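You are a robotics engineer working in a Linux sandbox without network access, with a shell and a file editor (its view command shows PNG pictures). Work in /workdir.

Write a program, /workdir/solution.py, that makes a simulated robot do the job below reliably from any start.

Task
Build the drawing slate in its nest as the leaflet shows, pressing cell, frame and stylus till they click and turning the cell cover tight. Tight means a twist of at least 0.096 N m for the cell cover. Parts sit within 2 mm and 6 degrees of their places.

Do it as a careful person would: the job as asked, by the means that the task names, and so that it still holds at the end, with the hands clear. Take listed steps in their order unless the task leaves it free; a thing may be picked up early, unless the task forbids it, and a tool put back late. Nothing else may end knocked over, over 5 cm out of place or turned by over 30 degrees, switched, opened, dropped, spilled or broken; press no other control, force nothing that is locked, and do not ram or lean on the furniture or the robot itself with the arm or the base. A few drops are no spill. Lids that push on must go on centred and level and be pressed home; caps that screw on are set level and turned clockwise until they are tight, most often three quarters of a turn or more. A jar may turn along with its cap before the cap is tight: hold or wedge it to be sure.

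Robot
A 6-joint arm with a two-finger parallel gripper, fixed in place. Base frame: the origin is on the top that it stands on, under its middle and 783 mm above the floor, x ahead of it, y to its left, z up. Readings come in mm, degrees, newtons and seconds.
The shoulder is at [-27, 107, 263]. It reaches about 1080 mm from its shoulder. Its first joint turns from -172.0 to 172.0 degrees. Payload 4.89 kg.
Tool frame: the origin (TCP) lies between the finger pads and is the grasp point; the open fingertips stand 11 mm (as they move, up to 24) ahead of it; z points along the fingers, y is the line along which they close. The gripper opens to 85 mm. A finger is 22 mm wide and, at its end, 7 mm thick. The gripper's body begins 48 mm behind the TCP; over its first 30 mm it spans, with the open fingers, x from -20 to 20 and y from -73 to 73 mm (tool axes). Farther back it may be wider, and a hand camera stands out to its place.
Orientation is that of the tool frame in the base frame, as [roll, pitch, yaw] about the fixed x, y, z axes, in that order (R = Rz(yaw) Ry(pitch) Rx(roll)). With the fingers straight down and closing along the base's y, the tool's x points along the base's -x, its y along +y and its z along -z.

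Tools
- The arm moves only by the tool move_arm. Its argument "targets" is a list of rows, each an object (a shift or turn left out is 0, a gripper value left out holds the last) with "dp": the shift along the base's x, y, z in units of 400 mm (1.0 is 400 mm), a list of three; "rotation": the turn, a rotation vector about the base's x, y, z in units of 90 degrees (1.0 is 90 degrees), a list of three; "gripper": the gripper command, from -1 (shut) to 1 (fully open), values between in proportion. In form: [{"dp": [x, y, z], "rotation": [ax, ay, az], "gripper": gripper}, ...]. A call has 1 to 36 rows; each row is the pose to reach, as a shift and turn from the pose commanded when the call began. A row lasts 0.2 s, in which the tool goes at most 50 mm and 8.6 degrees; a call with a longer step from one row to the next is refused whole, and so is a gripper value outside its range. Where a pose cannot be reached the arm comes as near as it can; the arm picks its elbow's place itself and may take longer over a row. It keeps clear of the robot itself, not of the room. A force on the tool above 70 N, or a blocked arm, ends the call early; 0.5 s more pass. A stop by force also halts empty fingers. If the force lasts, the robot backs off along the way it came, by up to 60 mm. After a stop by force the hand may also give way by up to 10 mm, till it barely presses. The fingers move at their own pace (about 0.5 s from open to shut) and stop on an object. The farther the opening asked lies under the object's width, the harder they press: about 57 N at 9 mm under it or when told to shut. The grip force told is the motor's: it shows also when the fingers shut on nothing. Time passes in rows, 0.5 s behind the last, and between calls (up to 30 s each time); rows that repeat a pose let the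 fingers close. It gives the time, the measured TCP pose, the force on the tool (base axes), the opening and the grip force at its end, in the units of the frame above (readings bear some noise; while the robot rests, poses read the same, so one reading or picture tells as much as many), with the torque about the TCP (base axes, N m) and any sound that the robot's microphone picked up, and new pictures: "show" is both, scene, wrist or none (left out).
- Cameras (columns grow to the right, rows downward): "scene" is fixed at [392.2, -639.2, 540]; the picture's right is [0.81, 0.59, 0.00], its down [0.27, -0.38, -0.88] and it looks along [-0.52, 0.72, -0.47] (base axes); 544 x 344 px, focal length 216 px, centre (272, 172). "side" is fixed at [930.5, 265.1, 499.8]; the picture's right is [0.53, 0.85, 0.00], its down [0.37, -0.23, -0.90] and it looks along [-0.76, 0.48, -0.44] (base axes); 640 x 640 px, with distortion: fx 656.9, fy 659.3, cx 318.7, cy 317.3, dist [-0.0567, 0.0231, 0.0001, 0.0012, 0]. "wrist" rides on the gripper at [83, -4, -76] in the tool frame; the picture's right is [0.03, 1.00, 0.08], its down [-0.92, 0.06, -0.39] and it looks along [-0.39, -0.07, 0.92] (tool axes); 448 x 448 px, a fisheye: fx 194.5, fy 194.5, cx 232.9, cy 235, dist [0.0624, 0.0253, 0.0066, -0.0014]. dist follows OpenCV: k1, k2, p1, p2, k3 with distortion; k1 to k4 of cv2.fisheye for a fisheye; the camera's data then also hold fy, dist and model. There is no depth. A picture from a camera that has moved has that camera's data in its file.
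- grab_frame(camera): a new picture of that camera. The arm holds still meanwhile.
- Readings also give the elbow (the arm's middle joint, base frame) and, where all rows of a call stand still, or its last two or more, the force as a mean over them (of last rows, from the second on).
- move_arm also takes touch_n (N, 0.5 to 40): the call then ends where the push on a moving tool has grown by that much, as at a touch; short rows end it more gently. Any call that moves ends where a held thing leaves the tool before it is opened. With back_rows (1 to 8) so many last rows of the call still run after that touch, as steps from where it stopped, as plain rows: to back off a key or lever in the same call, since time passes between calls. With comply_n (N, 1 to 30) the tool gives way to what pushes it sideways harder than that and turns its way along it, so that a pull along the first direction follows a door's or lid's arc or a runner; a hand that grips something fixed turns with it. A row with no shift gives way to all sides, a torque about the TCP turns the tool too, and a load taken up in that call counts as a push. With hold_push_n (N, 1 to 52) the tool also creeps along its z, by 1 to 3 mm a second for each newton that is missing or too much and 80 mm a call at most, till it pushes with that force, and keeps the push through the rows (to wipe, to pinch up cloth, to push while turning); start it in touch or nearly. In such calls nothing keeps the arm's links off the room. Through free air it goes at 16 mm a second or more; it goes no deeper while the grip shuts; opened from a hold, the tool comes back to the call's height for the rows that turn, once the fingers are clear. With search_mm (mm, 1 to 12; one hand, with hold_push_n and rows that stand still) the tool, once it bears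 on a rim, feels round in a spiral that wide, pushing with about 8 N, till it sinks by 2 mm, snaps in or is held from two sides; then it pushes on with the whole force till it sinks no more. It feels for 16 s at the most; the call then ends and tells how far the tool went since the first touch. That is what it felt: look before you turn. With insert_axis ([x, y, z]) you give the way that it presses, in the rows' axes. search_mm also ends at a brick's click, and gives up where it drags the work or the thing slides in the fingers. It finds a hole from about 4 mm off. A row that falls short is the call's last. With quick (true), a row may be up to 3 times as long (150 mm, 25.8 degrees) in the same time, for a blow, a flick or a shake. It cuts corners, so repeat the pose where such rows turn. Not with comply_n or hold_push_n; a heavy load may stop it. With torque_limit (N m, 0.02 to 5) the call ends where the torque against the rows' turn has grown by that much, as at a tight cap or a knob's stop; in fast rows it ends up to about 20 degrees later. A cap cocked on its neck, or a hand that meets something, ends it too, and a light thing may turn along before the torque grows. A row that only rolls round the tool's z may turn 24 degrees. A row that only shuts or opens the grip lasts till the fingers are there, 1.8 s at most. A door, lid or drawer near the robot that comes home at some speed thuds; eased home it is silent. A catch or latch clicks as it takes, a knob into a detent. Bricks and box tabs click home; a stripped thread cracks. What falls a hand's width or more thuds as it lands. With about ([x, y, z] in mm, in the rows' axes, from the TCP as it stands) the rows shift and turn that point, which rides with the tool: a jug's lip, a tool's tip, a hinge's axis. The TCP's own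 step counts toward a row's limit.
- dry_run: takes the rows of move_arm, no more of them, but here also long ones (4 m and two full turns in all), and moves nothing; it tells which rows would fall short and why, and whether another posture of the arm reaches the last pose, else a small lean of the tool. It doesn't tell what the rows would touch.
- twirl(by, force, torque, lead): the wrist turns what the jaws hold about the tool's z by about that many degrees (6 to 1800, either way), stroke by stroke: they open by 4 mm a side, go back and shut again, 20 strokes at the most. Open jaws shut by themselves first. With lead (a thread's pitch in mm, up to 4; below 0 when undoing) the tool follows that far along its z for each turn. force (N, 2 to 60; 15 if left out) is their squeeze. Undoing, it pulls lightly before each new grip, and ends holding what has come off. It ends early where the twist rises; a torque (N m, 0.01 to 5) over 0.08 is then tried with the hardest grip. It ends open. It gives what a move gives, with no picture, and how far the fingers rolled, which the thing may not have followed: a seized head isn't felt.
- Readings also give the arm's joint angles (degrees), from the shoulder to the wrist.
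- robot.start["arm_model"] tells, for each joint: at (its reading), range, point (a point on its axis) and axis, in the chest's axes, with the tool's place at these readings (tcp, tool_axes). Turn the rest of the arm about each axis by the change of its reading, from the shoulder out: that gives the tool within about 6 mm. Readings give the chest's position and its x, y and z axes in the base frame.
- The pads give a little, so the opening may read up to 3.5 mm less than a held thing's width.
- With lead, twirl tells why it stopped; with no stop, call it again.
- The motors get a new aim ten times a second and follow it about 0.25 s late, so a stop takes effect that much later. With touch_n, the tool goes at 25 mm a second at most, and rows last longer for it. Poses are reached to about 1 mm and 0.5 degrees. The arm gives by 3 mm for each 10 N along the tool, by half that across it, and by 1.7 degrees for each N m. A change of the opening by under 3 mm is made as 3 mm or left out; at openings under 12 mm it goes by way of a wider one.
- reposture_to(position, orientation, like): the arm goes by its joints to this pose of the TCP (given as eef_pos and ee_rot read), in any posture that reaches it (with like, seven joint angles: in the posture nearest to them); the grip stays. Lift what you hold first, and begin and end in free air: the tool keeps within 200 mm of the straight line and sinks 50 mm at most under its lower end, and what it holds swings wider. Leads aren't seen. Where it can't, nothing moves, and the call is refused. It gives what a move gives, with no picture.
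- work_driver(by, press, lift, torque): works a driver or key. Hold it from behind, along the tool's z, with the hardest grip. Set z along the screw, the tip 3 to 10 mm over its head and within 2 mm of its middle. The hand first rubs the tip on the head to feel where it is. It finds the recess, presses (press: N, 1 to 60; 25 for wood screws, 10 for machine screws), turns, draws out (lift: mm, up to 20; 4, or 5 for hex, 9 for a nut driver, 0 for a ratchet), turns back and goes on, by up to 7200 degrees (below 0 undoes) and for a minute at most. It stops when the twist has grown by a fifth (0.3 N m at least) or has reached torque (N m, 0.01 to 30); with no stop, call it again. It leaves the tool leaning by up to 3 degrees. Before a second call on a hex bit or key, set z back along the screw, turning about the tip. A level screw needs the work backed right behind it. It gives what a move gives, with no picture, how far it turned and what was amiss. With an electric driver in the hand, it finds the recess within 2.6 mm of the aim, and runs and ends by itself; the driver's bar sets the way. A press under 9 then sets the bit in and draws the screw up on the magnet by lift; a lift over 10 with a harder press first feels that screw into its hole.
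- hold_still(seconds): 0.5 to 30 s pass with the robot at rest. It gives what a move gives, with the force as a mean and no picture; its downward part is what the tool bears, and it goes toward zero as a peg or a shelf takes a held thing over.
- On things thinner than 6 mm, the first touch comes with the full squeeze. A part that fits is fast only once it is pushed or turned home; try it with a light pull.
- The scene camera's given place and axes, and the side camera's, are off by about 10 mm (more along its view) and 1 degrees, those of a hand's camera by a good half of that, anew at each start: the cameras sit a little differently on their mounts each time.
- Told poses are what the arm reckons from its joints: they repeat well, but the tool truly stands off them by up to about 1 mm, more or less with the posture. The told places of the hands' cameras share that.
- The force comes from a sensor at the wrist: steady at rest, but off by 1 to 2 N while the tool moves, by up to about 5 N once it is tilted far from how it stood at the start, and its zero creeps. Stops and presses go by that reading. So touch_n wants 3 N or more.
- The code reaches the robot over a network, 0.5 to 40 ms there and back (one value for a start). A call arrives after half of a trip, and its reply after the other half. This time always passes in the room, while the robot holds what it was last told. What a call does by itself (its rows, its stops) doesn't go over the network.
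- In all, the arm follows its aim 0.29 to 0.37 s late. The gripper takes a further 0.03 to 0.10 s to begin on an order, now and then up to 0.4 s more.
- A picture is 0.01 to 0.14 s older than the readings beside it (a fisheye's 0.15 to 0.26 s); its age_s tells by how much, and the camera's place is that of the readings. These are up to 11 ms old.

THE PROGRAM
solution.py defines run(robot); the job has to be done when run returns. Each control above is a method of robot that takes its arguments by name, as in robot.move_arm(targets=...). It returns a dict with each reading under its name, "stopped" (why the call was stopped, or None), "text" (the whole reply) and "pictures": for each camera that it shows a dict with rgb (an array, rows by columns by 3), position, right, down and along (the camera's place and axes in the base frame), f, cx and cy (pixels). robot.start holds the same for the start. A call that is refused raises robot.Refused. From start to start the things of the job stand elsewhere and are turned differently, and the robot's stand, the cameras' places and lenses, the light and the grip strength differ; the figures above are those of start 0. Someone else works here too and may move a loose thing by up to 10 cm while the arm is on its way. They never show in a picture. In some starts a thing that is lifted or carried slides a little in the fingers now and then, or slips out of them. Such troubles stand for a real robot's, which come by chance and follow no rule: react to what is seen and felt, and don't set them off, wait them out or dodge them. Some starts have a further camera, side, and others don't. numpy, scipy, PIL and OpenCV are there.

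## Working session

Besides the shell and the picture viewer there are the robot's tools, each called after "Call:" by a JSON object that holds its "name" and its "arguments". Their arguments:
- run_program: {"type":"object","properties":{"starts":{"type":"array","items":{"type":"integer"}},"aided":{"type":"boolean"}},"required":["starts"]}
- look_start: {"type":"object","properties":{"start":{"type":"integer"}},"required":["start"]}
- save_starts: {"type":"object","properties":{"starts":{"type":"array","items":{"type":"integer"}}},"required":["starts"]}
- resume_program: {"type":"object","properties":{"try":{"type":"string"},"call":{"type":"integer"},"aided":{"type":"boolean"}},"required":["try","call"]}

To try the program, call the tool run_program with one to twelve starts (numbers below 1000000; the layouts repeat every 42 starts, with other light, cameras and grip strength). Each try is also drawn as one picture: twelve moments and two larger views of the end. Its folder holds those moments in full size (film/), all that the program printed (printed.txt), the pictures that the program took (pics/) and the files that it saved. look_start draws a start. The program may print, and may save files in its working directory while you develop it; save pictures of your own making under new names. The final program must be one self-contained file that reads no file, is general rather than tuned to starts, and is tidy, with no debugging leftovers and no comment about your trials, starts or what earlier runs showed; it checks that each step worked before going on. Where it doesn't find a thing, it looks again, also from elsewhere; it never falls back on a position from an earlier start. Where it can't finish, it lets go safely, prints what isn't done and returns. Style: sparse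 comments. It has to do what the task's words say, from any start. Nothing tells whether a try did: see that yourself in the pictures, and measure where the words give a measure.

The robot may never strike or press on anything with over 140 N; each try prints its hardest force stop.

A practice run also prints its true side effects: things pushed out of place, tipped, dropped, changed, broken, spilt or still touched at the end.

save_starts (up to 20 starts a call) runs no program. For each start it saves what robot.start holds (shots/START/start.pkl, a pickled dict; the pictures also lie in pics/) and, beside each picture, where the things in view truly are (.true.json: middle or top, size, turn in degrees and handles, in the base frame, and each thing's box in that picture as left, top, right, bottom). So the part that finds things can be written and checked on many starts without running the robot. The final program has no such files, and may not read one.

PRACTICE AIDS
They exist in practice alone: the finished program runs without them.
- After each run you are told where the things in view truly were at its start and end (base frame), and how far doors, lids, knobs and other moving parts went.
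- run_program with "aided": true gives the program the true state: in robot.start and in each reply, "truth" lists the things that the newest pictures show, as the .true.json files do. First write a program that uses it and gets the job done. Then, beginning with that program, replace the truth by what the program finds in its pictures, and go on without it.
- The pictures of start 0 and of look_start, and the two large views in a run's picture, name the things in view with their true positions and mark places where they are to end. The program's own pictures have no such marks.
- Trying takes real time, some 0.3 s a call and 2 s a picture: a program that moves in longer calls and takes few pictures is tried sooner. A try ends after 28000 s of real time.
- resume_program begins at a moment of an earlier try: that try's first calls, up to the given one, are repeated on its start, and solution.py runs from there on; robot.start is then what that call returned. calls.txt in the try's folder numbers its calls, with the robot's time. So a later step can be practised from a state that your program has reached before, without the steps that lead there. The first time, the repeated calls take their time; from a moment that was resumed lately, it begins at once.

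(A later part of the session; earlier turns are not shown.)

```bash
cd /workdir && wc -l src/*.py dev/*.py && cat src/d2_job.py
```

```text
   224 src/a_core.py
   151 src/b1_fit.py
   172 src/b2_parts.py
   109 src/b3_spot.py
   160 src/c_arm.py
   199 src/d1_bench.py
   404 src/d2_job.py
    56 dev/ba0.py
    44 dev/base0.py
     7 dev/calls.py
    38 dev/cam0.py
   117 dev/e.py
     8 dev/ed.py
    35 dev/evalspot.py
   134 dev/exp1.py
    14 dev/exp2.py
    40 dev/geo.py
    49 dev/hook.py
    27 dev/leaf.py
    31 dev/leaf2.py
    56 dev/lib.py
    14 dev/mkcal.py
    14 dev/mont.py
    11 dev/show.py
    51 dev/survey.py
     9 dev/t.py
     8 dev/t2.py
     6 dev/trk.py
  2188 total
# ---------------------------------------------------------------- choosing a grip

@dataclass
class Move:
    """A way to take a part to a goal; hold is the tool's pose in the part's frame."""
    cost: float
    hold: Pose
    width: float
    spare: float
    goal: Pose = None


def holds(part, leans):
    shifts = (0, -5, 5, -10, 10) if part.name == "slider" else (0, -6, 6) if not part.period else (0,)
    for grip, flip, lean in itertools.product(part.grips, (0, 180), leans):
        for shift in [np.clip(0.6 * lean, -8, 8)] if lean else shifts:
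            R = down(grip.yaw + flip) @ turn([0, lean, 0])
            rise = max(0, 11 * abs(R[2, 0]) - 0.6)
            middle = grip.at + rise * UP + shift * down(grip.yaw + flip)[:, 0]
            spare = grip.spare - max(0, rise - abs(shift * R[2, 0]))
            yield Move(grip.cost + abs(lean) / 2 + 1.5 * abs(shift) + 25 * max(0, -spare),
                       Pose(middle - R[:, 2] * tip_length(grip.width), R), grip.width, max(0, spare))


@lru_cache
def finger_points(width, play):
    """The undersides of the fingers as they close on that width from so much farther out."""
    reach = np.arange(0.5, play + 17, 1.3)
    rise = np.interp(reach - play, (7, 7.1, 13, 17), (0, 3.5, 7, 25))
    return np.array([(x, side * (width / 2 + y), tip_length(width) - z)
                     for x in np.linspace(-11, 11, 15) for side in (-1, 1) for y, z in zip(reach, rise)])


def clutter(view, tool, width):
    """How uneven the picture is where the fingers would come down."""
    steps = []
    for side in (-1, 1):
        spots = corners(np.linspace(-12, 12, 13), side * (width / 2 + np.linspace(3, 13, 6)), [tip_length(width)])
        colours = view.sample(view.project(tool(spots))).reshape(13, 6, 3)
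        steps += [np.linalg.norm(np.diff(colours, axis=axis), axis=-1).ravel() for axis in (0, 1)]
    return np.clip(np.concatenate(steps) / 30 - 0.5, 0, 1).mean()


# ---------------------------------------------------------------- the job

@dataclass
class Step:
    name: str
    carrier: str   # the part that its seat is on
    seat: tuple
    depth: float   # the height from which it enters the seat
    slack: float   # how far above the seat it may be let go
    top: float = 0  # the height at which the fingers feel it, if they do
    clicks: bool = False

    def holds(self, seen, goal):
        """Whether a part lies on this seat, as far as the eye can tell."""
        off, period = goal.inv() @ seen.pose, seen.part.period
        askew = seen.part.body or off.tilt > 11 or period and abs(wrap(off.yaw, period)) > 5.5
        LOG("CHECK", self.name, off.p, off.yaw, off.tilt) if np.linalg.norm(off.p) < 20 else 0
        return not askew and np.linalg.norm(off.p[:2]) < 2.6 and -3.5 < off.p[2] < (self.depth + 1.5 if self.top else 2.3)


STEPS = [Step("magnet", "back", (-40, 0, FLOOR), 3, 4, 5),
         Step("magnet", "back", (4, 0, FLOOR), 3, 4, 5),
         Step("board", "back", (53, 0, 7.1), 5.6, 4.0, 4.6),
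         Step("cell", "board", (0, 15.5, 1.6), 3, 4.6, 3.2, True),
         Step("slider", "back", (16, -37.8, FLOOR), 8, 3.5),
         Step("key", "board", (0, -18.2, 1.6), 4, 2.0),
         Step("screen", "back", (-18, 0, 8.9), 5, 1.8, 4),
         Step("frame", "back", (0, 0, 9.5), 11, 3.6, 6.7, True),
         Step("cover", "frame", (53, 15.5, 4.6), 4, 4.0, 13.6),
         Step("stylus", "frame", (-18, 36, 7.7), 7, 4.0, 8, True)]
TIGHT = 0.19  # N m, twice the twist that is asked for
POKES = [(0, 0), (1.2, 0), (-1.2, 0), (0, 1.1), (0, -1.1), (2.5, 0), (-2.5, 0)]


class Job:
    def __init__(self, robot):
        self.arm = Arm(robot)
        self.bench, self.taken_from, self.blocked = None, None, []
        self.todo = list(STEPS)

    def build(self):
        self.bench = Bench(self.arm)
        self.carriers = {"back": self.bench.slate}
        while self.todo:
            self.install(self.todo[0])
            self.todo.pop(0)

    def install(self, step):
        bench, trouble, self.arm.sounds = self.bench, None, ""
        goal = self.carriers[step.carrier] @ Pose(np.multiply(step.seat, bench.scale))
        for _ in range(10):
            try:
                if self.bring(step, goal):
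                    seen = self.finish(step, goal)
                    bench.leads[step.name].pop(0)
                    bench.seated.append(seen)
                    self.carriers[step.name] = spun(seen.pose.yaw, [*seen.pose.p[:2], goal.p[2]])
                    return
            except Trouble as error:
                LOG("TROUBLE", step.name, str(error)[:150])
                trouble = error
                self.let_go()
        raise Missing(f"the {step.name} would not go in: {trouble}")

    def bring(self, step, goal):
        """Puts the part on its seat, or else makes one move toward that; tells which."""
        bench = self.bench
        seen = self.lead = self.uncovered(step.name)
        if step.holds(seen, goal):
            return True
        if seen.part.body:
            self.stand_up(seen)
            return False
        goals = [(0, goal @ spun(yaw)) for yaw in range(0, 360, seen.part.period or 15)]
        move = self.choose(seen, goals, 6 if step.name in ("magnet", "cell") else 30, max(0.0, step.slack - 1.2))
        if not move:
            if step.name in ("magnet", "cell", "slider", "key"):
                self.shelve(seen, [(0, self.rest(yaw)) for yaw in range(0, 360, 15)])
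            else:
                self.shelve(seen, self.clearings(seen, (-60, -35, 35, 60)))
            return False
        self.pick(seen, move)
        self.insert(seen.part, move, step)
        return True

    def uncovered(self, name):
        """Finds a part, first moving away what lies on it."""
        bench = self.bench
        for lead in bench.leads[name][:1]:
            for other in bench.others(lead):
                if other.part.name in ("frame", "stylus") and other.distance(lead.outline, 2) < 4:
                    other = bench.find(other.part.name)
                    if other.distance(lead.outline, 2) < -3:
                        self.shelve(other, self.clearings(other, (0, -20, 20)))
        return bench.find(name)

    def rest(self, yaw, ahead=0.0):
        """A bare spot on the back's floor, for changing the grip."""
        return self.bench.slate @ spun(yaw, np.multiply((-18, 24, FLOOR), self.bench.scale) + [0, ahead, 0])

    def clearings(self, seen, turns):
        """Places beside the nest to set a part down, the nearer and roomier the cheaper."""
        bench, goals = self.bench, []
        for x, y, yaw in itertools.product(range(-420, -130, 12), range(-150, 90, 12), turns):
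            there = Sighting(seen.part, spun(seen.pose.yaw + yaw, bench.slate([x, y, 8])))
            outline = there.outline
            room = min([other.distance(outline, 2) for other in bench.others(seen)]
                       + [there.distance(other.pose.p, 2) for other in bench.others(seen)]
                       + [-box_distance(bench.slate.inv()(outline)[:, :2] - [-300, -30], [200, 175]).max()])
            goals.append((np.linalg.norm(there.pose.p - seen.pose.p) / 10 + 3 * max(0, 20 - room), there.pose))
        return sorted(goals, key=lambda goal: goal[0])[:40]

    def choose(self, seen, goals, most_lean=30, drop=0.0):
        """The best grip that serves both where the part lies and so far above one of the goals."""
        arm, depths = self.arm, self.bench.relief(seen)

        def cost_at(tool, width, play, spare):
            cost = max(arm.strain(tool.shifted(rise * UP), width + 4 * play) for rise in (0, 35))
            if cost == np.inf:
                return cost
            deep = depths(tool(finger_points(width, play)))
            return cost + np.interp(deep, (0, spare, spare + 1, spare + 10), (0, 3 * spare, 40, 70)) @ (1, 0.25)
        moves = list(holds(seen.part, [lean for lean in (0, -6, 6, -12, 12, -18, 18, -24, 24, -30, 30) if abs(lean) <= most_lean]))
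        for move in moves:
            tool = seen.pose @ move.hold
            move.cost += cost_at(tool, move.width, 4, move.spare)
            if move.cost < np.inf:
                move.cost += 40 * clutter(seen.views[0], tool, move.width)
                move.cost += 25 * sum(np.linalg.norm(q.p - tool.p) < 7 and abs(q.R[:, 1] @ tool.R[:, 1]) > 0.8 for q in self.blocked)
        best = replace(moves[0], cost=np.inf)
        for move in sorted(moves, key=lambda move: move.cost):
            for extra, goal in goals:
                if move.cost + extra + 1 < best.cost:
                    cost = move.cost + extra + cost_at(goal.shifted(drop * UP) @ move.hold, move.width, 2.5, 0.6)
                    if cost < best.cost:
                        best = replace(move, cost=cost, goal=goal)
        if best.goal: LOG("choose", best.cost, best.width, best.hold.p, "lean", 180 - best.hold.tilt, "yaw", wrap((best.goal @ best.hold).yaw + 180 - self.bench.slate.yaw))
        return best if best.goal else None

    def pick(self, seen, move):
        """Takes a part, and corrects the move's hold to how it truly sits in the fingers."""
        arm, part, pose = self.arm, seen.part, seen.pose
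        lowest = move.hold(corners((-11, 11), [0], [tip_length(move.width)]))[:, 2].min()
        above, play = part.size[2] - lowest + 5, 1.0
        thin, level = part.name in ("magnet", "cell", "board"), self.bench.level
        R = (pose @ move.hold).R
        probes = [Pose(pose(part.crown) + 7 * UP - R @ [-9 * np.sign(np.round(R[2, 0], 1)), 0, tip_length(0)], R)
                  for R in [down(heading(-R[:, 0]))] + [R] * (part.name != "board")]
        if thin and pose.tilt < 3 and any(map(arm.allows, probes)):
            arm.travel(next(filter(arm.allows, probes)), level, 0)
            if not arm.feel(11):
                raise Trouble(f"the {part.name} is no longer there")
            arm.push(2)
            rise, level = arm.tip - pose(part.crown)[2], -np.inf
            LOG("felt", rise)
            if rise < 3:
                pose, play = pose.shifted(rise * UP), 0.0
            arm.shift(11 * UP)
        up = pose.R[:, 2]
        arm.travel((pose @ move.hold).shifted((above + 6) * up), level, move.width + 16)
        views = seen.views + [arm.look()]
        pose, match = refine(views, part.shape, pose, (1, play, pose.tilt > 1, 2))
        pose = levelled(part, pose)
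        LOG("pre", pose.p - seen.pose.p, match, sight=Sighting(part, pose, views))
        if match[-1] < 0.2:
            raise Trouble(f"the {part.name} is no longer there")
        tool = pose @ move.hold
        arm.settle(tool.shifted(above * up), move.width + 8)
        if arm.sink(tool.shifted(-1.5 * thin * play * up), up):
            LOG("touched", (arm.pose.p - tool.p) @ up)
            if (arm.pose.p - tool.p) @ up > move.spare + 0.5 + 1.3 * play:
                self.blocked.append(tool)
                raise Trouble(f"something is in the way beside the {part.name}")
            arm.push(1.5)
            arm.shift((0.5 + tip_length(move.width) - tip_length(arm.gap)) * up)
        arm.jaws(move.width - 4)
        off = tool.inv()(arm.pose.p) * [1, 0, 1]
        LOG("grip", off, arm.gap - move.width, arm.reply["grasp_force"], shot=1)
        if abs(arm.gap - move.width) > 2.5:
            self.blocked.append(tool)
            raise Trouble(f"the {part.name} was not gripped")
        move.hold, self.taken_from = move.hold @ Pose(off), arm.pose
        body = corners((-0.5, 0, 0.5), (-0.5, 0, 0.5), [0.5]) * part.size
        arm.load = np.c_[move.hold.inv()(body), np.zeros(len(body))]
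        self.lead = seen
        arm.through([arm.aim.shifted(12 * up)], step=5)

    def insert(self, part, move, step):
        """Lowers the held part into its seat, feeling about for it if need be, and lets go."""
        arm, tool = self.arm, move.goal @ move.hold
        above = step.depth + 3.5
        arm.travel(tool.shifted((above + 6) * UP), self.bench.level + (15 if part.name == "frame" else 0))
        LOG("carried", arm.gap - move.width, shot=1)

        def poke(x, y):
            arm.settle(tool.shifted(tool.R @ [x, y, 0] * [1, 1, 0] + above * UP))
            arm.feel(above + 2.5, 1.0)
            LOG("poke", x, y, tool.inv()(arm.pose.p), arm.reply["ft_force"])
            return arm.pose.p[2] - tool.p[2]
        heights = []
        for x, y in POKES:
            heights.append(poke(x, y))
            if heights[-1] < step.slack or np.ptp(heights) > 1.3:
                break
        if heights[-1] > step.slack and heights[-1] > max(heights) - 1.3:
            poke(*POKES[np.argmin(heights + 0.15 * np.arange(len(heights)))])
        self.release(move)

    def release(self, move):
        arm = self.arm
        arm.jaws(move.width + 5)
        self.lead.pose, self.taken_from, arm.load = move.goal, None, arm.load[:0]
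        arm.through([arm.aim.shifted(16 * UP)], step=5)

    def shelve(self, seen, goals, move=None):
        """Sets a part down for the while."""
        move = move or self.choose(seen, goals)
        if not move:
            raise Missing(f"the {seen.part.name} is out of reach")
        self.pick(seen, move)
        self.arm.travel((move.goal @ move.hold).shifted(12 * UP), self.bench.level + 15)
        self.arm.feel(32, 1.5)
        LOG("shelved", self.arm.pose.p - (move.goal @ move.hold).p, shot=1)
        self.release(move)

    def stand_up(self, seen):
        """Lays a fallen key or slider on the bare spot with its top to the front, or tips it upright from there."""
        bench, part, pose = self.bench, seen.part, seen.pose
        resting = np.linalg.norm(pose.p - self.rest(0).p) < 6
        views = seen.views
        if resting:
            views = [bench.look_at(pose.p, 36, yaws=[yaw]) for yaw in range(-100, 101, 20)]
        votes = [chamfer_vote(view, part, refine([view], part.shape, pose, (1, 0, 0, 2))[0]) for view in views]
        LOG("votes", np.array(votes), sight=Sighting(part, pose, views))
        if sum(votes) < 0:
            pose = seen.pose = pose @ spun(180)
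        body = pose @ part.body
        way = heading(body.R[:, 2])
        if not resting or abs(wrap(way - bench.slate.yaw + 90)) > 25:
            return self.shelve(seen, [(abs(yaw) / 2, self.rest(yaw - 90 + pose.yaw - way)) for yaw in (0, -15, 15, -60, 60, 180)])
        length, width = bench.parts[part.name].size[2], abs(np.cross(UP, part.body.R[:, 2])) @ part.size
        R = down(way) @ turn([0, 55, 0])
        corner = pose.p + (min(12.3, 0.83 * length) - length / 2) * body.R[:, 2] + 0.3 * UP
        tool = Pose(corner + R @ [11, 0, -tip_length(width)], R)
        upright = down(bench.slate.yaw + 90) @ turn([0, -35, 0]) @ R.T @ body.R
        goal = Pose(self.rest(0, 6).p, upright) @ part.body.inv()
        self.shelve(seen, None, Move(0, pose.inv() @ tool, width, 1.5, goal))

    def finish(self, step, goal):
        """Checks by eye that the part is on its seat, drives it home, and checks by touch that it is down."""
        seen = self.check(step, goal)
        if not seen:
            raise Trouble(f"the {step.name} is off its seat")
        home = Pose([*seen.pose.p[:2], goal.p[2]], goal.R)
        if step.name == "cover":
            self.tighten(home.p, seen.pose.yaw)
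        if step.top:
            self.press(step, home)
        if step.name in ("board", "frame"):
            seen = self.check(step, goal) or seen
        return seen

    def check(self, step, goal):
        seen = self.bench.inspect(self.bench.parts[step.name].seated(), goal.p)
        return seen if seen and step.holds(seen, goal) else None

    def press(self, step, goal):
        arm, k, part = self.arm, self.bench.scale, self.bench.parts[step.name]
        gap, x = (64 * k, -6 * k) if step.name == "frame" else (0, 0)
        top = goal([x, part.crown[1], step.top * k])
        tools = [Pose(top + (tip_length(gap) + 8) * UP, down(goal.yaw + yaw)) for yaw in range(0, 360, 180 if part.period else 15)]
        arm.travel(min(tools, key=lambda tool: arm.strain(tool, gap)), self.bench.level, gap)
        arm.feel(11)
        arm.push(3)
        LOG("press", step.name, arm.tip - top[2])
        if step.name == "magnet" and arm.tip > top[2] + 1.1:
            arm.push(9, search_mm=2.5)
        for force in (8, 14, 20, 27, 34, 42, 50) if step.clicks else ():
            if "snap" not in arm.sounds:
                arm.push(force, **({"search_mm": 2.5} if (step.name, force) == ("cell", 34) else {}))
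                LOG("push", force, arm.tip - top[2], arm.sounds)
        arm.push(3)
        height = arm.tip - top[2]
        LOG("HEIGHT", step.name, height, arm.sounds)
        arm.shift(12 * UP)
        if abs(height) > 1.2 or step.clicks and "snap" not in arm.sounds and height > 0.6:
            raise Trouble(f"the {step.name} is not down on its seat")

    def arc(self, axis):
        """The poses of a clockwise stroke about the cover, leaning as far as the leaflet makes it needful."""
        arm, arcs = self.arm, []
        for lean in (0, -3, -6, -9, -12, -16, 5):
            R = down(arm.bearing(axis)) @ turn([0, lean, 0])
            hold = Pose((6.8 * self.bench.scale + 10 * abs(R[2, 0])) * UP - R[:, 2] * tip_length(15), R)
            poses = [spun(yaw, axis) @ hold for yaw in range(150, -151, -3)]
            for allowed, run in itertools.groupby(poses, lambda q: arm.allows(q, 30) and arm.allows(q.shifted(12 * UP), 30)):
                run = list(run)
                spare = max(0, len(run) - 63) // 2
                arcs.append((allowed * min(len(run), 45) - abs(lean) / 2, run[spare:spare + 63]))
        return max(arcs, key=lambda arc: arc[0])[1]

    def tighten(self, axis, fin):
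        """Turns the cover by the faces or the ends of its fin, stroke by stroke, till it is tight."""
        arm, arc = self.arm, self.arc(axis)
        for count in range(12):
            stroke = list(itertools.dropwhile(lambda q: abs(wrap(q.yaw - fin, 90)) > 1.6, arc))
            if len(stroke) < 3:
                raise Missing("there is no room to turn the cover")
            width = self.bench.scale * (4.7 if abs(wrap(stroke[0].yaw - fin, 180)) < 45 else 25)
            arm.travel(stroke[0].shifted(12 * UP), -np.inf if count else self.bench.level, width + 9)
            arm.settle(arm.aim)
            if arm.feel(min(12, 10.5 + count / 2), 1.5) and arm.pose.p[2] > stroke[0].p[2] + 4:
                raise Trouble("the fingers did not get round the cover's fin")
            zero = arm.reply["moment"][2]
            arm.jaws(width - 7)
            LOG("stroke", len(stroke), 180 - stroke[0].tilt, width, arm.gap - width, arm.reply["ft_force"], arm.reply["moment"][2] * 10, zero * 10)
            stopped, twist = arm.push(4, stroke[:1] * 3 + stroke[1:], torque_limit=0.12), 0.0
            at = np.argmin([abs(wrap(q.yaw - arm.pose.yaw)) for q in stroke])
            for q in stroke[at + 1:] if stopped else ():
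                if twist < TIGHT:
                    arm.follow([Pose([*q.p[:2], arm.aim.p[2]], q.R)] * 3)
                    twist = arm.reply["moment"][2] - zero
                    LOG("twist", twist * 10)
            LOG("turned", wrap(stroke[0].yaw - arm.pose.yaw), arm.tip - axis[2], arm.reply["moment"][2] * 10, arm.sounds, str(stopped)[:60])
            fin += arm.pose.yaw - stroke[0].yaw
            arm.follow([arm.pose] * 2)
            arm.jaws(width + 9)
            arm.shift((stroke[0].p[2] + 12 - arm.aim.p[2]) * UP, 5)
            if twist >= TIGHT:
                return
        raise Trouble("the cover's thread did not take")

    def let_go(self):
        """Puts back what is held, opens the fingers and lifts them clear."""
        arm = self.arm
        if self.taken_from:
            if "left the tool" in arm.reply["text"] or arm.reply["grasp_force"] < 3:
                self.lead.pose = Pose([*arm.pose.p[:2], self.bench.slate.p[2]])
            else:
                with suppress(Trouble):
                    arm.travel(self.taken_from.shifted(8 * UP), self.bench.level)
                arm.feel(arm.tip - self.bench.slate.p[2] + 10, 1.5)
        self.taken_from, arm.load = None, arm.load[:0]
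        arm.jaws(arm.gap + 6)
        if self.bench:
            arm.shift(max(0.0, self.bench.level - arm.pose.p[2]) * UP, 8)

    def withdraw(self):
        self.let_go()
        if self.bench:
            with suppress(Trouble):
                self.bench.look_at(self.bench.slate([-60, -20, 0]), 140)


def run(robot):
    job = Job(robot)
    try:
        job.build()
    except (Trouble, Missing, robot.Refused) as error:
        print(f"Stopped: {error}. Not done: {', '.join(step.name for step in job.todo)}.")
    job.withdraw()
```

```bash
cd /workdir && cat src/a_core.py src/c_arm.py
```

```text
"""Builds the pocket drawing slate in its nest, guided by the hand camera and by touch."""
import itertools
from contextlib import suppress
from dataclasses import dataclass, replace
from functools import lru_cache

import cv2
import numpy as np
from scipy.spatial.transform import Rotation

UP = np.array([0.0, 0.0, 1.0])
QUARTER = np.array([[0.0, -1.0], [1.0, 0.0]])


class Trouble(Exception):
    """A move did not work out; it can be tried again."""


class Missing(Exception):
    """The job cannot go on."""


# ---------------------------------------------------------------- geometry

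def turn(vector):
    return Rotation.from_rotvec(vector, degrees=True).as_matrix()


def turn_of(matrix):
    return Rotation.from_matrix(matrix).as_rotvec(degrees=True)


def unit(v):
    return v / (np.linalg.norm(v, axis=-1, keepdims=True) + 1e-12)


def wrap(angle, period=360.0):
    return (angle + period / 2) % period - period / 2


def heading(v):
    return np.degrees(np.arctan2(v[1], v[0]))


def swing(a, b):
    """Rotation vector of the shortest turn from direction a to direction b."""
    axis = np.cross(a, b)
    return unit(axis) * np.degrees(np.arctan2(np.linalg.norm(axis), np.dot(a, b)))


def down(yaw):
    """Fingers down, the camera looking toward this heading."""
    return turn([0, 0, yaw]) @ np.diag([-1.0, 1.0, -1.0])


def corners(xs, ys, zs):
    return np.array(list(itertools.product(xs, ys, zs)), float)


def tip_length(gap):
    """How far the fingertips stand ahead of the TCP at this opening."""
    return np.sqrt(57.15 ** 2 - (gap / 2 - 5.5) ** 2) - 32.7


class Pose:
    def __init__(self, p=(0, 0, 0), R=np.eye(3)):
        self.p, self.R = np.array(p, float), np.array(R, float)

    def __matmul__(self, other):
        return Pose(self(other.p), self.R @ other.R)

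    def __call__(self, points):
        return np.asarray(points, float) @ self.R.T + self.p

    def inv(self):
        return Pose(-self.R.T @ self.p, self.R.T)

    def shifted(self, by):
        return Pose(self.p + by, self.R)

    @property
    def yaw(self):
        return heading(self.R[:, 0])

    @property
    def tilt(self):
        return np.degrees(np.arccos(np.clip(self.R[2, 2], -1, 1)))


def spun(yaw, p=(0, 0, 0)):
    return Pose(p, turn([0, 0, yaw]))


def tool_pose(reply):
    return Pose(reply["eef_pos"], Rotation.from_euler("xyz", reply["ee_rot"], degrees=True).as_matrix())


# ---------------------------------------------------------------- hand camera

class View:
    """A picture of the hand's fisheye; `mount` is the shared correction of its told pose."""

    def __init__(self, picture, tool, gap, mount, balance=1.0):
        u, _, v = np.linalg.svd(np.array([picture["right"], picture["down"], picture["along"]], float).T)
        self.told = Pose(picture["position"], u @ v)
        self.tool, self.gap, self.mount = tool, gap, mount
        self.rgb = np.float32(np.asarray(picture["rgb"]) * balance)
        self.focal = np.array([picture["f"], picture.get("fy", picture["f"])])
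        self.centre = np.array([picture["cx"], picture["cy"]])
        self.angles = np.linspace(0, 1.6, 400)
        self.radii = self.angles * np.polyval(np.r_[np.asarray(picture["dist"])[::-1], 1], self.angles ** 2)
        self.clear = self._clear_mask()

    @property
    def pose(self):
        return self.told @ self.mount

    def project(self, points, pose=None):
        q = (pose or self.pose).inv()(points)
        r = np.hypot(q[..., 0], q[..., 1]) + 1e-9
        radius = np.interp(np.arctan2(r, q[..., 2]), self.angles, self.radii)
        return q[..., :2] * (radius / r)[..., None] * self.focal + self.centre

    def rays(self, pixels):
        x = (np.asarray(pixels, float) - self.centre) / self.focal
        angle = np.interp(np.linalg.norm(x, axis=-1), self.radii, self.angles)[..., None]
        return np.concatenate([unit(x) * np.sin(angle), np.cos(angle)], -1) @ self.pose.R.T

    def on_level(self, pixels, z):
        rays, eye = self.rays(pixels), self.pose.p
        return eye + rays * (z - eye[2]) / np.minimum(rays[..., 2:], -0.05)

    def sample(self, pixels, image=None):
        pixels = np.asarray(pixels, np.float32)
        grid = pixels.reshape(-1, pixels.shape[-2], 2)
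        out = cv2.remap(self.rgb if image is None else image, grid, None, cv2.INTER_LINEAR)
        return out.reshape(pixels.shape[:-1] + out.shape[2:])

    def sees(self, pixels):
        return self.sample(pixels, self.clear) > 0.99

    def _clear_mask(self):
        """One where neither the hand nor the lens's rim is in the picture."""
        lit = (cv2.blur(self.rgb.max(2), (5, 5)) > 16).astype(np.uint8)
        mask = np.zeros(lit.shape, np.uint8)
        cv2.fillConvexPoly(mask, cv2.convexHull(cv2.findNonZero(lit)), 1)
        mask = cv2.erode(mask, np.ones((13, 13), np.uint8), borderValue=0)
        tip, half = tip_length(self.gap), self.gap / 2
        boxes = [((-40, 17), (y, y + 20), (-70, tip - 36)) for y in range(-80, 80, 20)]
        for side in (-1, 1):
            boxes.append(((-12, 12), (side * (half - 1), side * (half + 8.5)), (tip - 40, tip + 1)))
            boxes.append(((-12, 12), (side * half, side * (half + 16)), (tip - 40, tip - 6)))
        for box in boxes:
            outline = self.project(self.tool(corners(*box)))
            cv2.fillConvexPoly(mask, cv2.convexHull(np.int32(np.round(outline))), 0)
        return mask.astype(np.float32)


class Plan:
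    """A view redrawn from straight above on the x-y plane of a pose."""

    def __init__(self, view, pose, size, step):
        self.pose, self.step = pose, step
        self.corner = -np.broadcast_to(np.asarray(size, float), 2) / 2
        columns, rows = np.int32(-2 * self.corner / step) + 1
        self.points = self.place(np.stack(np.meshgrid(np.arange(columns), np.arange(rows)), -1))
        pixels = view.project(self.points)
        self.rgb, self.clear = view.sample(pixels), view.sees(pixels)

    def place(self, cells):
        xy = np.asarray(cells, float) * self.step + self.corner
        return self.pose(np.concatenate([xy, np.zeros_like(xy[..., :1])], -1))

    def cells(self, points):
        return (self.pose.inv()(points)[..., :2] - self.corner) / self.step


def tinted(rgb, hue, spread, saturation, value=40):
    hsv = cv2.cvtColor(np.float32(rgb).reshape(1, -1, 3), cv2.COLOR_RGB2HSV).reshape(rgb.shape)
    return (abs(wrap(hsv[..., 0] - hue)) < spread) & (hsv[..., 1] > saturation) & (hsv[..., 2] > value)


def white_balance(view):
    colours = view.rgb[view.clear > 0]
    greys = colours[(colours.min(1) > np.maximum(110, 0.72 * colours.max(1))) & (colours.max(1) < 245)]
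    return np.median(greys.mean(1, keepdims=True) / greys, 0) if len(greys) > 500 else np.ones(3)


def disc(radius):
    return cv2.getStructuringElement(cv2.MORPH_ELLIPSE, (2 * int(radius) + 1,) * 2)


class Blob:
    """A connected patch of a plan, with its tightest rectangle in base coordinates."""

    def __init__(self, plan, mask):
        self.mask = mask
        box = plan.place(cv2.boxPoints(cv2.minAreaRect(cv2.findNonZero(np.uint8(mask)))))
        short, long = sorted((box[1] - box[0], box[2] - box[1]), key=np.linalg.norm)
        self.p, self.yaw = box.mean(0), heading(long)
        self.length, self.width = np.linalg.norm(long) + plan.step, np.linalg.norm(short) + plan.step
        self.area = mask.sum() * plan.step ** 2


def blobs(plan, mask, least, most):
    count, labels, stats, _ = cv2.connectedComponentsWithStats(np.uint8(mask & plan.clear))
    return [Blob(plan, labels == i) for i in range(1, count) if least < stats[i, 4] * plan.step ** 2 < most]


def spot_nest(view):
    """Rough pose of the slate's back: a blue oblong with an orange border."""
    plan = Plan(view, Pose([*view.pose.p[:2], 10]), 1400, 2.5)
    blue = cv2.morphologyEx(np.uint8(tinted(plan.rgb, 218, 28, 0.42)), cv2.MORPH_CLOSE, disc(2)) > 0
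    orange = tinted(plan.rgb, 38, 32, 0.2)
    best, most = None, 0.5
    for blob in blobs(plan, blue, 6000, 20000):
        body = np.uint8(blob.mask)
        border = orange[cv2.dilate(body, disc(6)) > cv2.dilate(body, disc(2))].mean()
        if border > most and 120 < blob.length < 180 and 70 < blob.width < 120:
            yaw = heading(blob.p) + wrap(blob.yaw - heading(blob.p), 180)
            best, most = Pose(blob.p - 8 * UP, turn([0, 0, yaw])), border
    return best


# ---------------------------------------------------------------- arm

class Arm:
    """Moves the tool, keeping track of the commanded pose that the rows refer to."""

    def __init__(self, robot):
        self.robot, self.reply = robot, robot.start
        self.aim = self.pose
        self.mount, self.balance = Pose(), 1.0
        self.room = lambda points: np.full(len(points), np.inf)
        self.hub = None
        model = robot.start["arm_model"]
        point, axis = np.array(model["point"], float), np.array(model["axis"], float)
        self.shoulder = point[0] + robot.start["chest position"]
        self.offset = (point[6] - point[0]) @ axis[1]
        self.span = sum(np.linalg.norm(np.cross(point[b] - point[a], axis[1])) for a, b in ((1, 3), (3, 4)))
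        self.wrist = abs((point[6] - point[4]) @ axis[5])
        self.hand = abs((model["tcp"] - point[5]) @ axis[6])
        camera = robot.start["pictures"]["wrist"]
        self.eye = self.pose.inv()(camera["position"])
        housing = self.pose.inv()(camera["position"] - 14 * np.array(camera["along"]))
        self.balls = np.array([[0, 0, z, 39] for z in range(-100, -290, -20)] + [[*housing, 28], [50, 0, -105, 18]]
                              + [[-50, y, z, 11] for y in (-7, 7) for z in (-85, -97, -108)]
                              + [[0, y, -62, 24] for y in (-15, 15)], float)
        self.load = np.zeros((0, 4))
        self.sounds = ""

    @property
    def pose(self):
        return tool_pose(self.reply)

    @property
    def gap(self):
        return self.reply["finger_gap"]

    @property
    def tip(self):
        """Height of the fingertips' lowest corner."""
        return self.pose(corners((-11, 11), [0], [tip_length(self.gap)]))[:, 2].min()

    def bearing(self, p):
        """Angle of the first joint that brings the wrist over p."""
        v = np.asarray(p) - self.shoulder
        return heading(v) - np.degrees(np.arcsin(min(1.0, self.offset / np.hypot(*v[:2]))))

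    def posture(self, pose):
        """Spare reach (mm) and the last joint's angle at a pose."""
        along = pose.R[:, 2]
        centre = pose.p - self.hand * along
        out, side, _ = turn([0, 0, self.bearing(centre)]).T
        link = unit(np.cross(along, side))
        arm = centre - self.wrist * link - self.shoulder
        roll = np.degrees(np.arctan2(np.cross(pose.R[:, 0], link) @ along, -pose.R[:, 0] @ link))
        stretch = np.hypot(arm @ out, arm[2])
        return min(self.span - stretch, stretch - 190), roll

    def clearance(self, pose, gap):
        finger = np.linspace([0, 42 + gap / 10, -62, 23], [0, gap / 2 + 3, tip_length(gap) - 7, 13], 5)
        balls = np.r_[self.balls, self.load, finger, finger * [1, -1, 1, 1]]
        return np.min(self.room(pose(balls[:, :3])) - balls[:, 3]) - 5

    def strain(self, pose, gap=0.0):
        """Grows as a pose nears the arm's limits or the leaflet; infinite beyond them."""
        spare, roll = self.posture(pose)
        margins = np.array([spare - 8, 168 - abs(roll), self.clearance(pose, gap) * 2])
        return np.inf if margins.min() < 0 else np.maximum(0, 20 - margins).sum() / 3 + abs(roll) / 60

    def allows(self, pose, gap=0.0):
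        return self.strain(pose, gap) < np.inf

    def line(self, a, b, step=45.0, spin=8.0):
        """Poses from a to b, rolling the way that the last joint's range permits."""
        def split(pose):
            lean = swing(-UP, pose.R[:, 2])
            roll = wrap(heading(-turn(-lean) @ pose.R[:, 0]) - self.bearing(pose.p))
            return np.r_[pose.p, lean, roll + self.bearing(pose.p)]
        a, b = split(a), split(b)
        count = max(1, int(np.ceil(max(np.linalg.norm((b - a)[:3]) / step, np.linalg.norm((b - a)[3:]) * 1.1 / spin))))
        return [Pose(x[:3], turn(x[3:6]) @ down(x[6])) for x in np.linspace(a, b, count + 1)[1:]]

    def follow(self, poses, gap=None, **options):
        """Runs the poses as rows; tells why the arm stopped early, if it did."""
        for first in range(0, len(poses), 36):
            part = poses[first:first + 36]
            rows = [{"dp": ((q.p - self.aim.p) / 400).tolist(),
                     "rotation": (turn_of(q.R @ self.aim.R.T) / 90).tolist()} for q in part]
            if gap is not None:
                rows = [dict(row, gripper=float(np.clip(gap / 42.5 - 1, -1, 1))) for row in rows]
            self.reply = self.robot.move_arm(targets=rows, **options)
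            self.sounds += str(self.reply.get("heard", ""))
            short = [line for line in self.reply["text"].splitlines() if "out of reach" in line]
            stopped = self.reply["stopped"] or " ".join(short)
            self.aim = self.pose if stopped else part[-1]
            if stopped:
                return stopped
        return ""

    def through(self, poses, gap=None, step=45.0):
        """Moves through free air."""
        rows = [q for a, b in zip([self.aim] + poses, poses) for q in self.line(a, b, step)]
        stopped = self.follow(rows + rows[-1:] * 2, gap)
        if np.linalg.norm(self.pose.p - self.aim.p) > 1.3 or np.linalg.norm(turn_of(self.pose.R @ self.aim.R.T)) > 1:
            self.aim = self.pose
        if stopped:
            raise Trouble(stopped)

    def travel(self, goal, level, gap=None):
        """Goes up to the level, over to the goal round the leaflet, and down."""
        start, end = (q.shifted(UP * max(0.0, level - q.p[2])) for q in (self.aim, goal))
        if gap is not None and abs(gap - self.gap) > 2 and start.p[2] > self.aim.p[2] + 1:
            self.through([start])
        routes = [[start, end]]
        if self.hub is not None:
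            hub = np.r_[self.hub[:2], max(start.p[2], end.p[2])]
            routes += [[start, Pose(start.p, end.R), end], [start, Pose(end.p, start.R), end],
                       [start, Pose(hub, start.R), Pose(hub, end.R), end]]

        def margin(route):
            rows = [q for a, b in zip(route, route[1:]) for q in self.line(a, b, 25, 15)]
            return min(0.0, *(min(self.clearance(q, max(gap or 0, self.gap)), self.posture(q)[0] - 4) for q in rows))
        self.through(max(routes, key=margin) + [goal], gap)

    def settle(self, goal, gap=None):
        """Comes to a pose closely; the joints ignore tiny steps, so each try starts from a little way off."""
        for count, angle in enumerate((90, 270, 45, 225, 135, 315, 0, 180)):
            aside = goal.shifted(turn([0, 0, self.bearing(goal.p) + angle]) @ [2, 0, 3])
            self.through([aside, aside, goal], gap, 20)
            if np.linalg.norm((goal.p - self.pose.p)[:2]) < 0.3 + 0.05 * count:
                break

    def shift(self, by, step=20.0, **options):
        return self.follow(self.line(self.aim, self.aim.shifted(by), step), **options)

    def feel(self, depth, step=1.2, up=UP):
        """Sinks slowly; tells whether it met something."""
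        return bool(self.shift(-depth * up, step, touch_n=3.5))

    def sink(self, goal, up=UP):
        """Feels its way down to just the goal's height; tells whether it met something."""
        for _ in range(3):
            short = (self.pose.p - goal.p) @ up
            if short > 0.3 and self.feel(short, 1.5, up):
                return True
        return False

    def jaws(self, gap):
        self.follow([self.aim] * 3, gap)

    def push(self, force, poses=None, **options):
        """Bears down with a force; the commanded pose then lies deeper than the tool by the arm's give."""
        stopped = self.follow(poses or [self.aim] * 6, hold_push_n=force, **options)
        along = self.aim.R[:, 2]
        self.aim = self.aim.shifted(along * ((self.pose.p - self.aim.p) @ along - 0.29 * (self.reply["ft_force"] @ along)))
        return stopped

    def look(self):
        picture = self.robot.grab_frame(camera="wrist")["pictures"]["wrist"]
        return View(picture, self.pose, self.gap, self.mount, self.balance)
```

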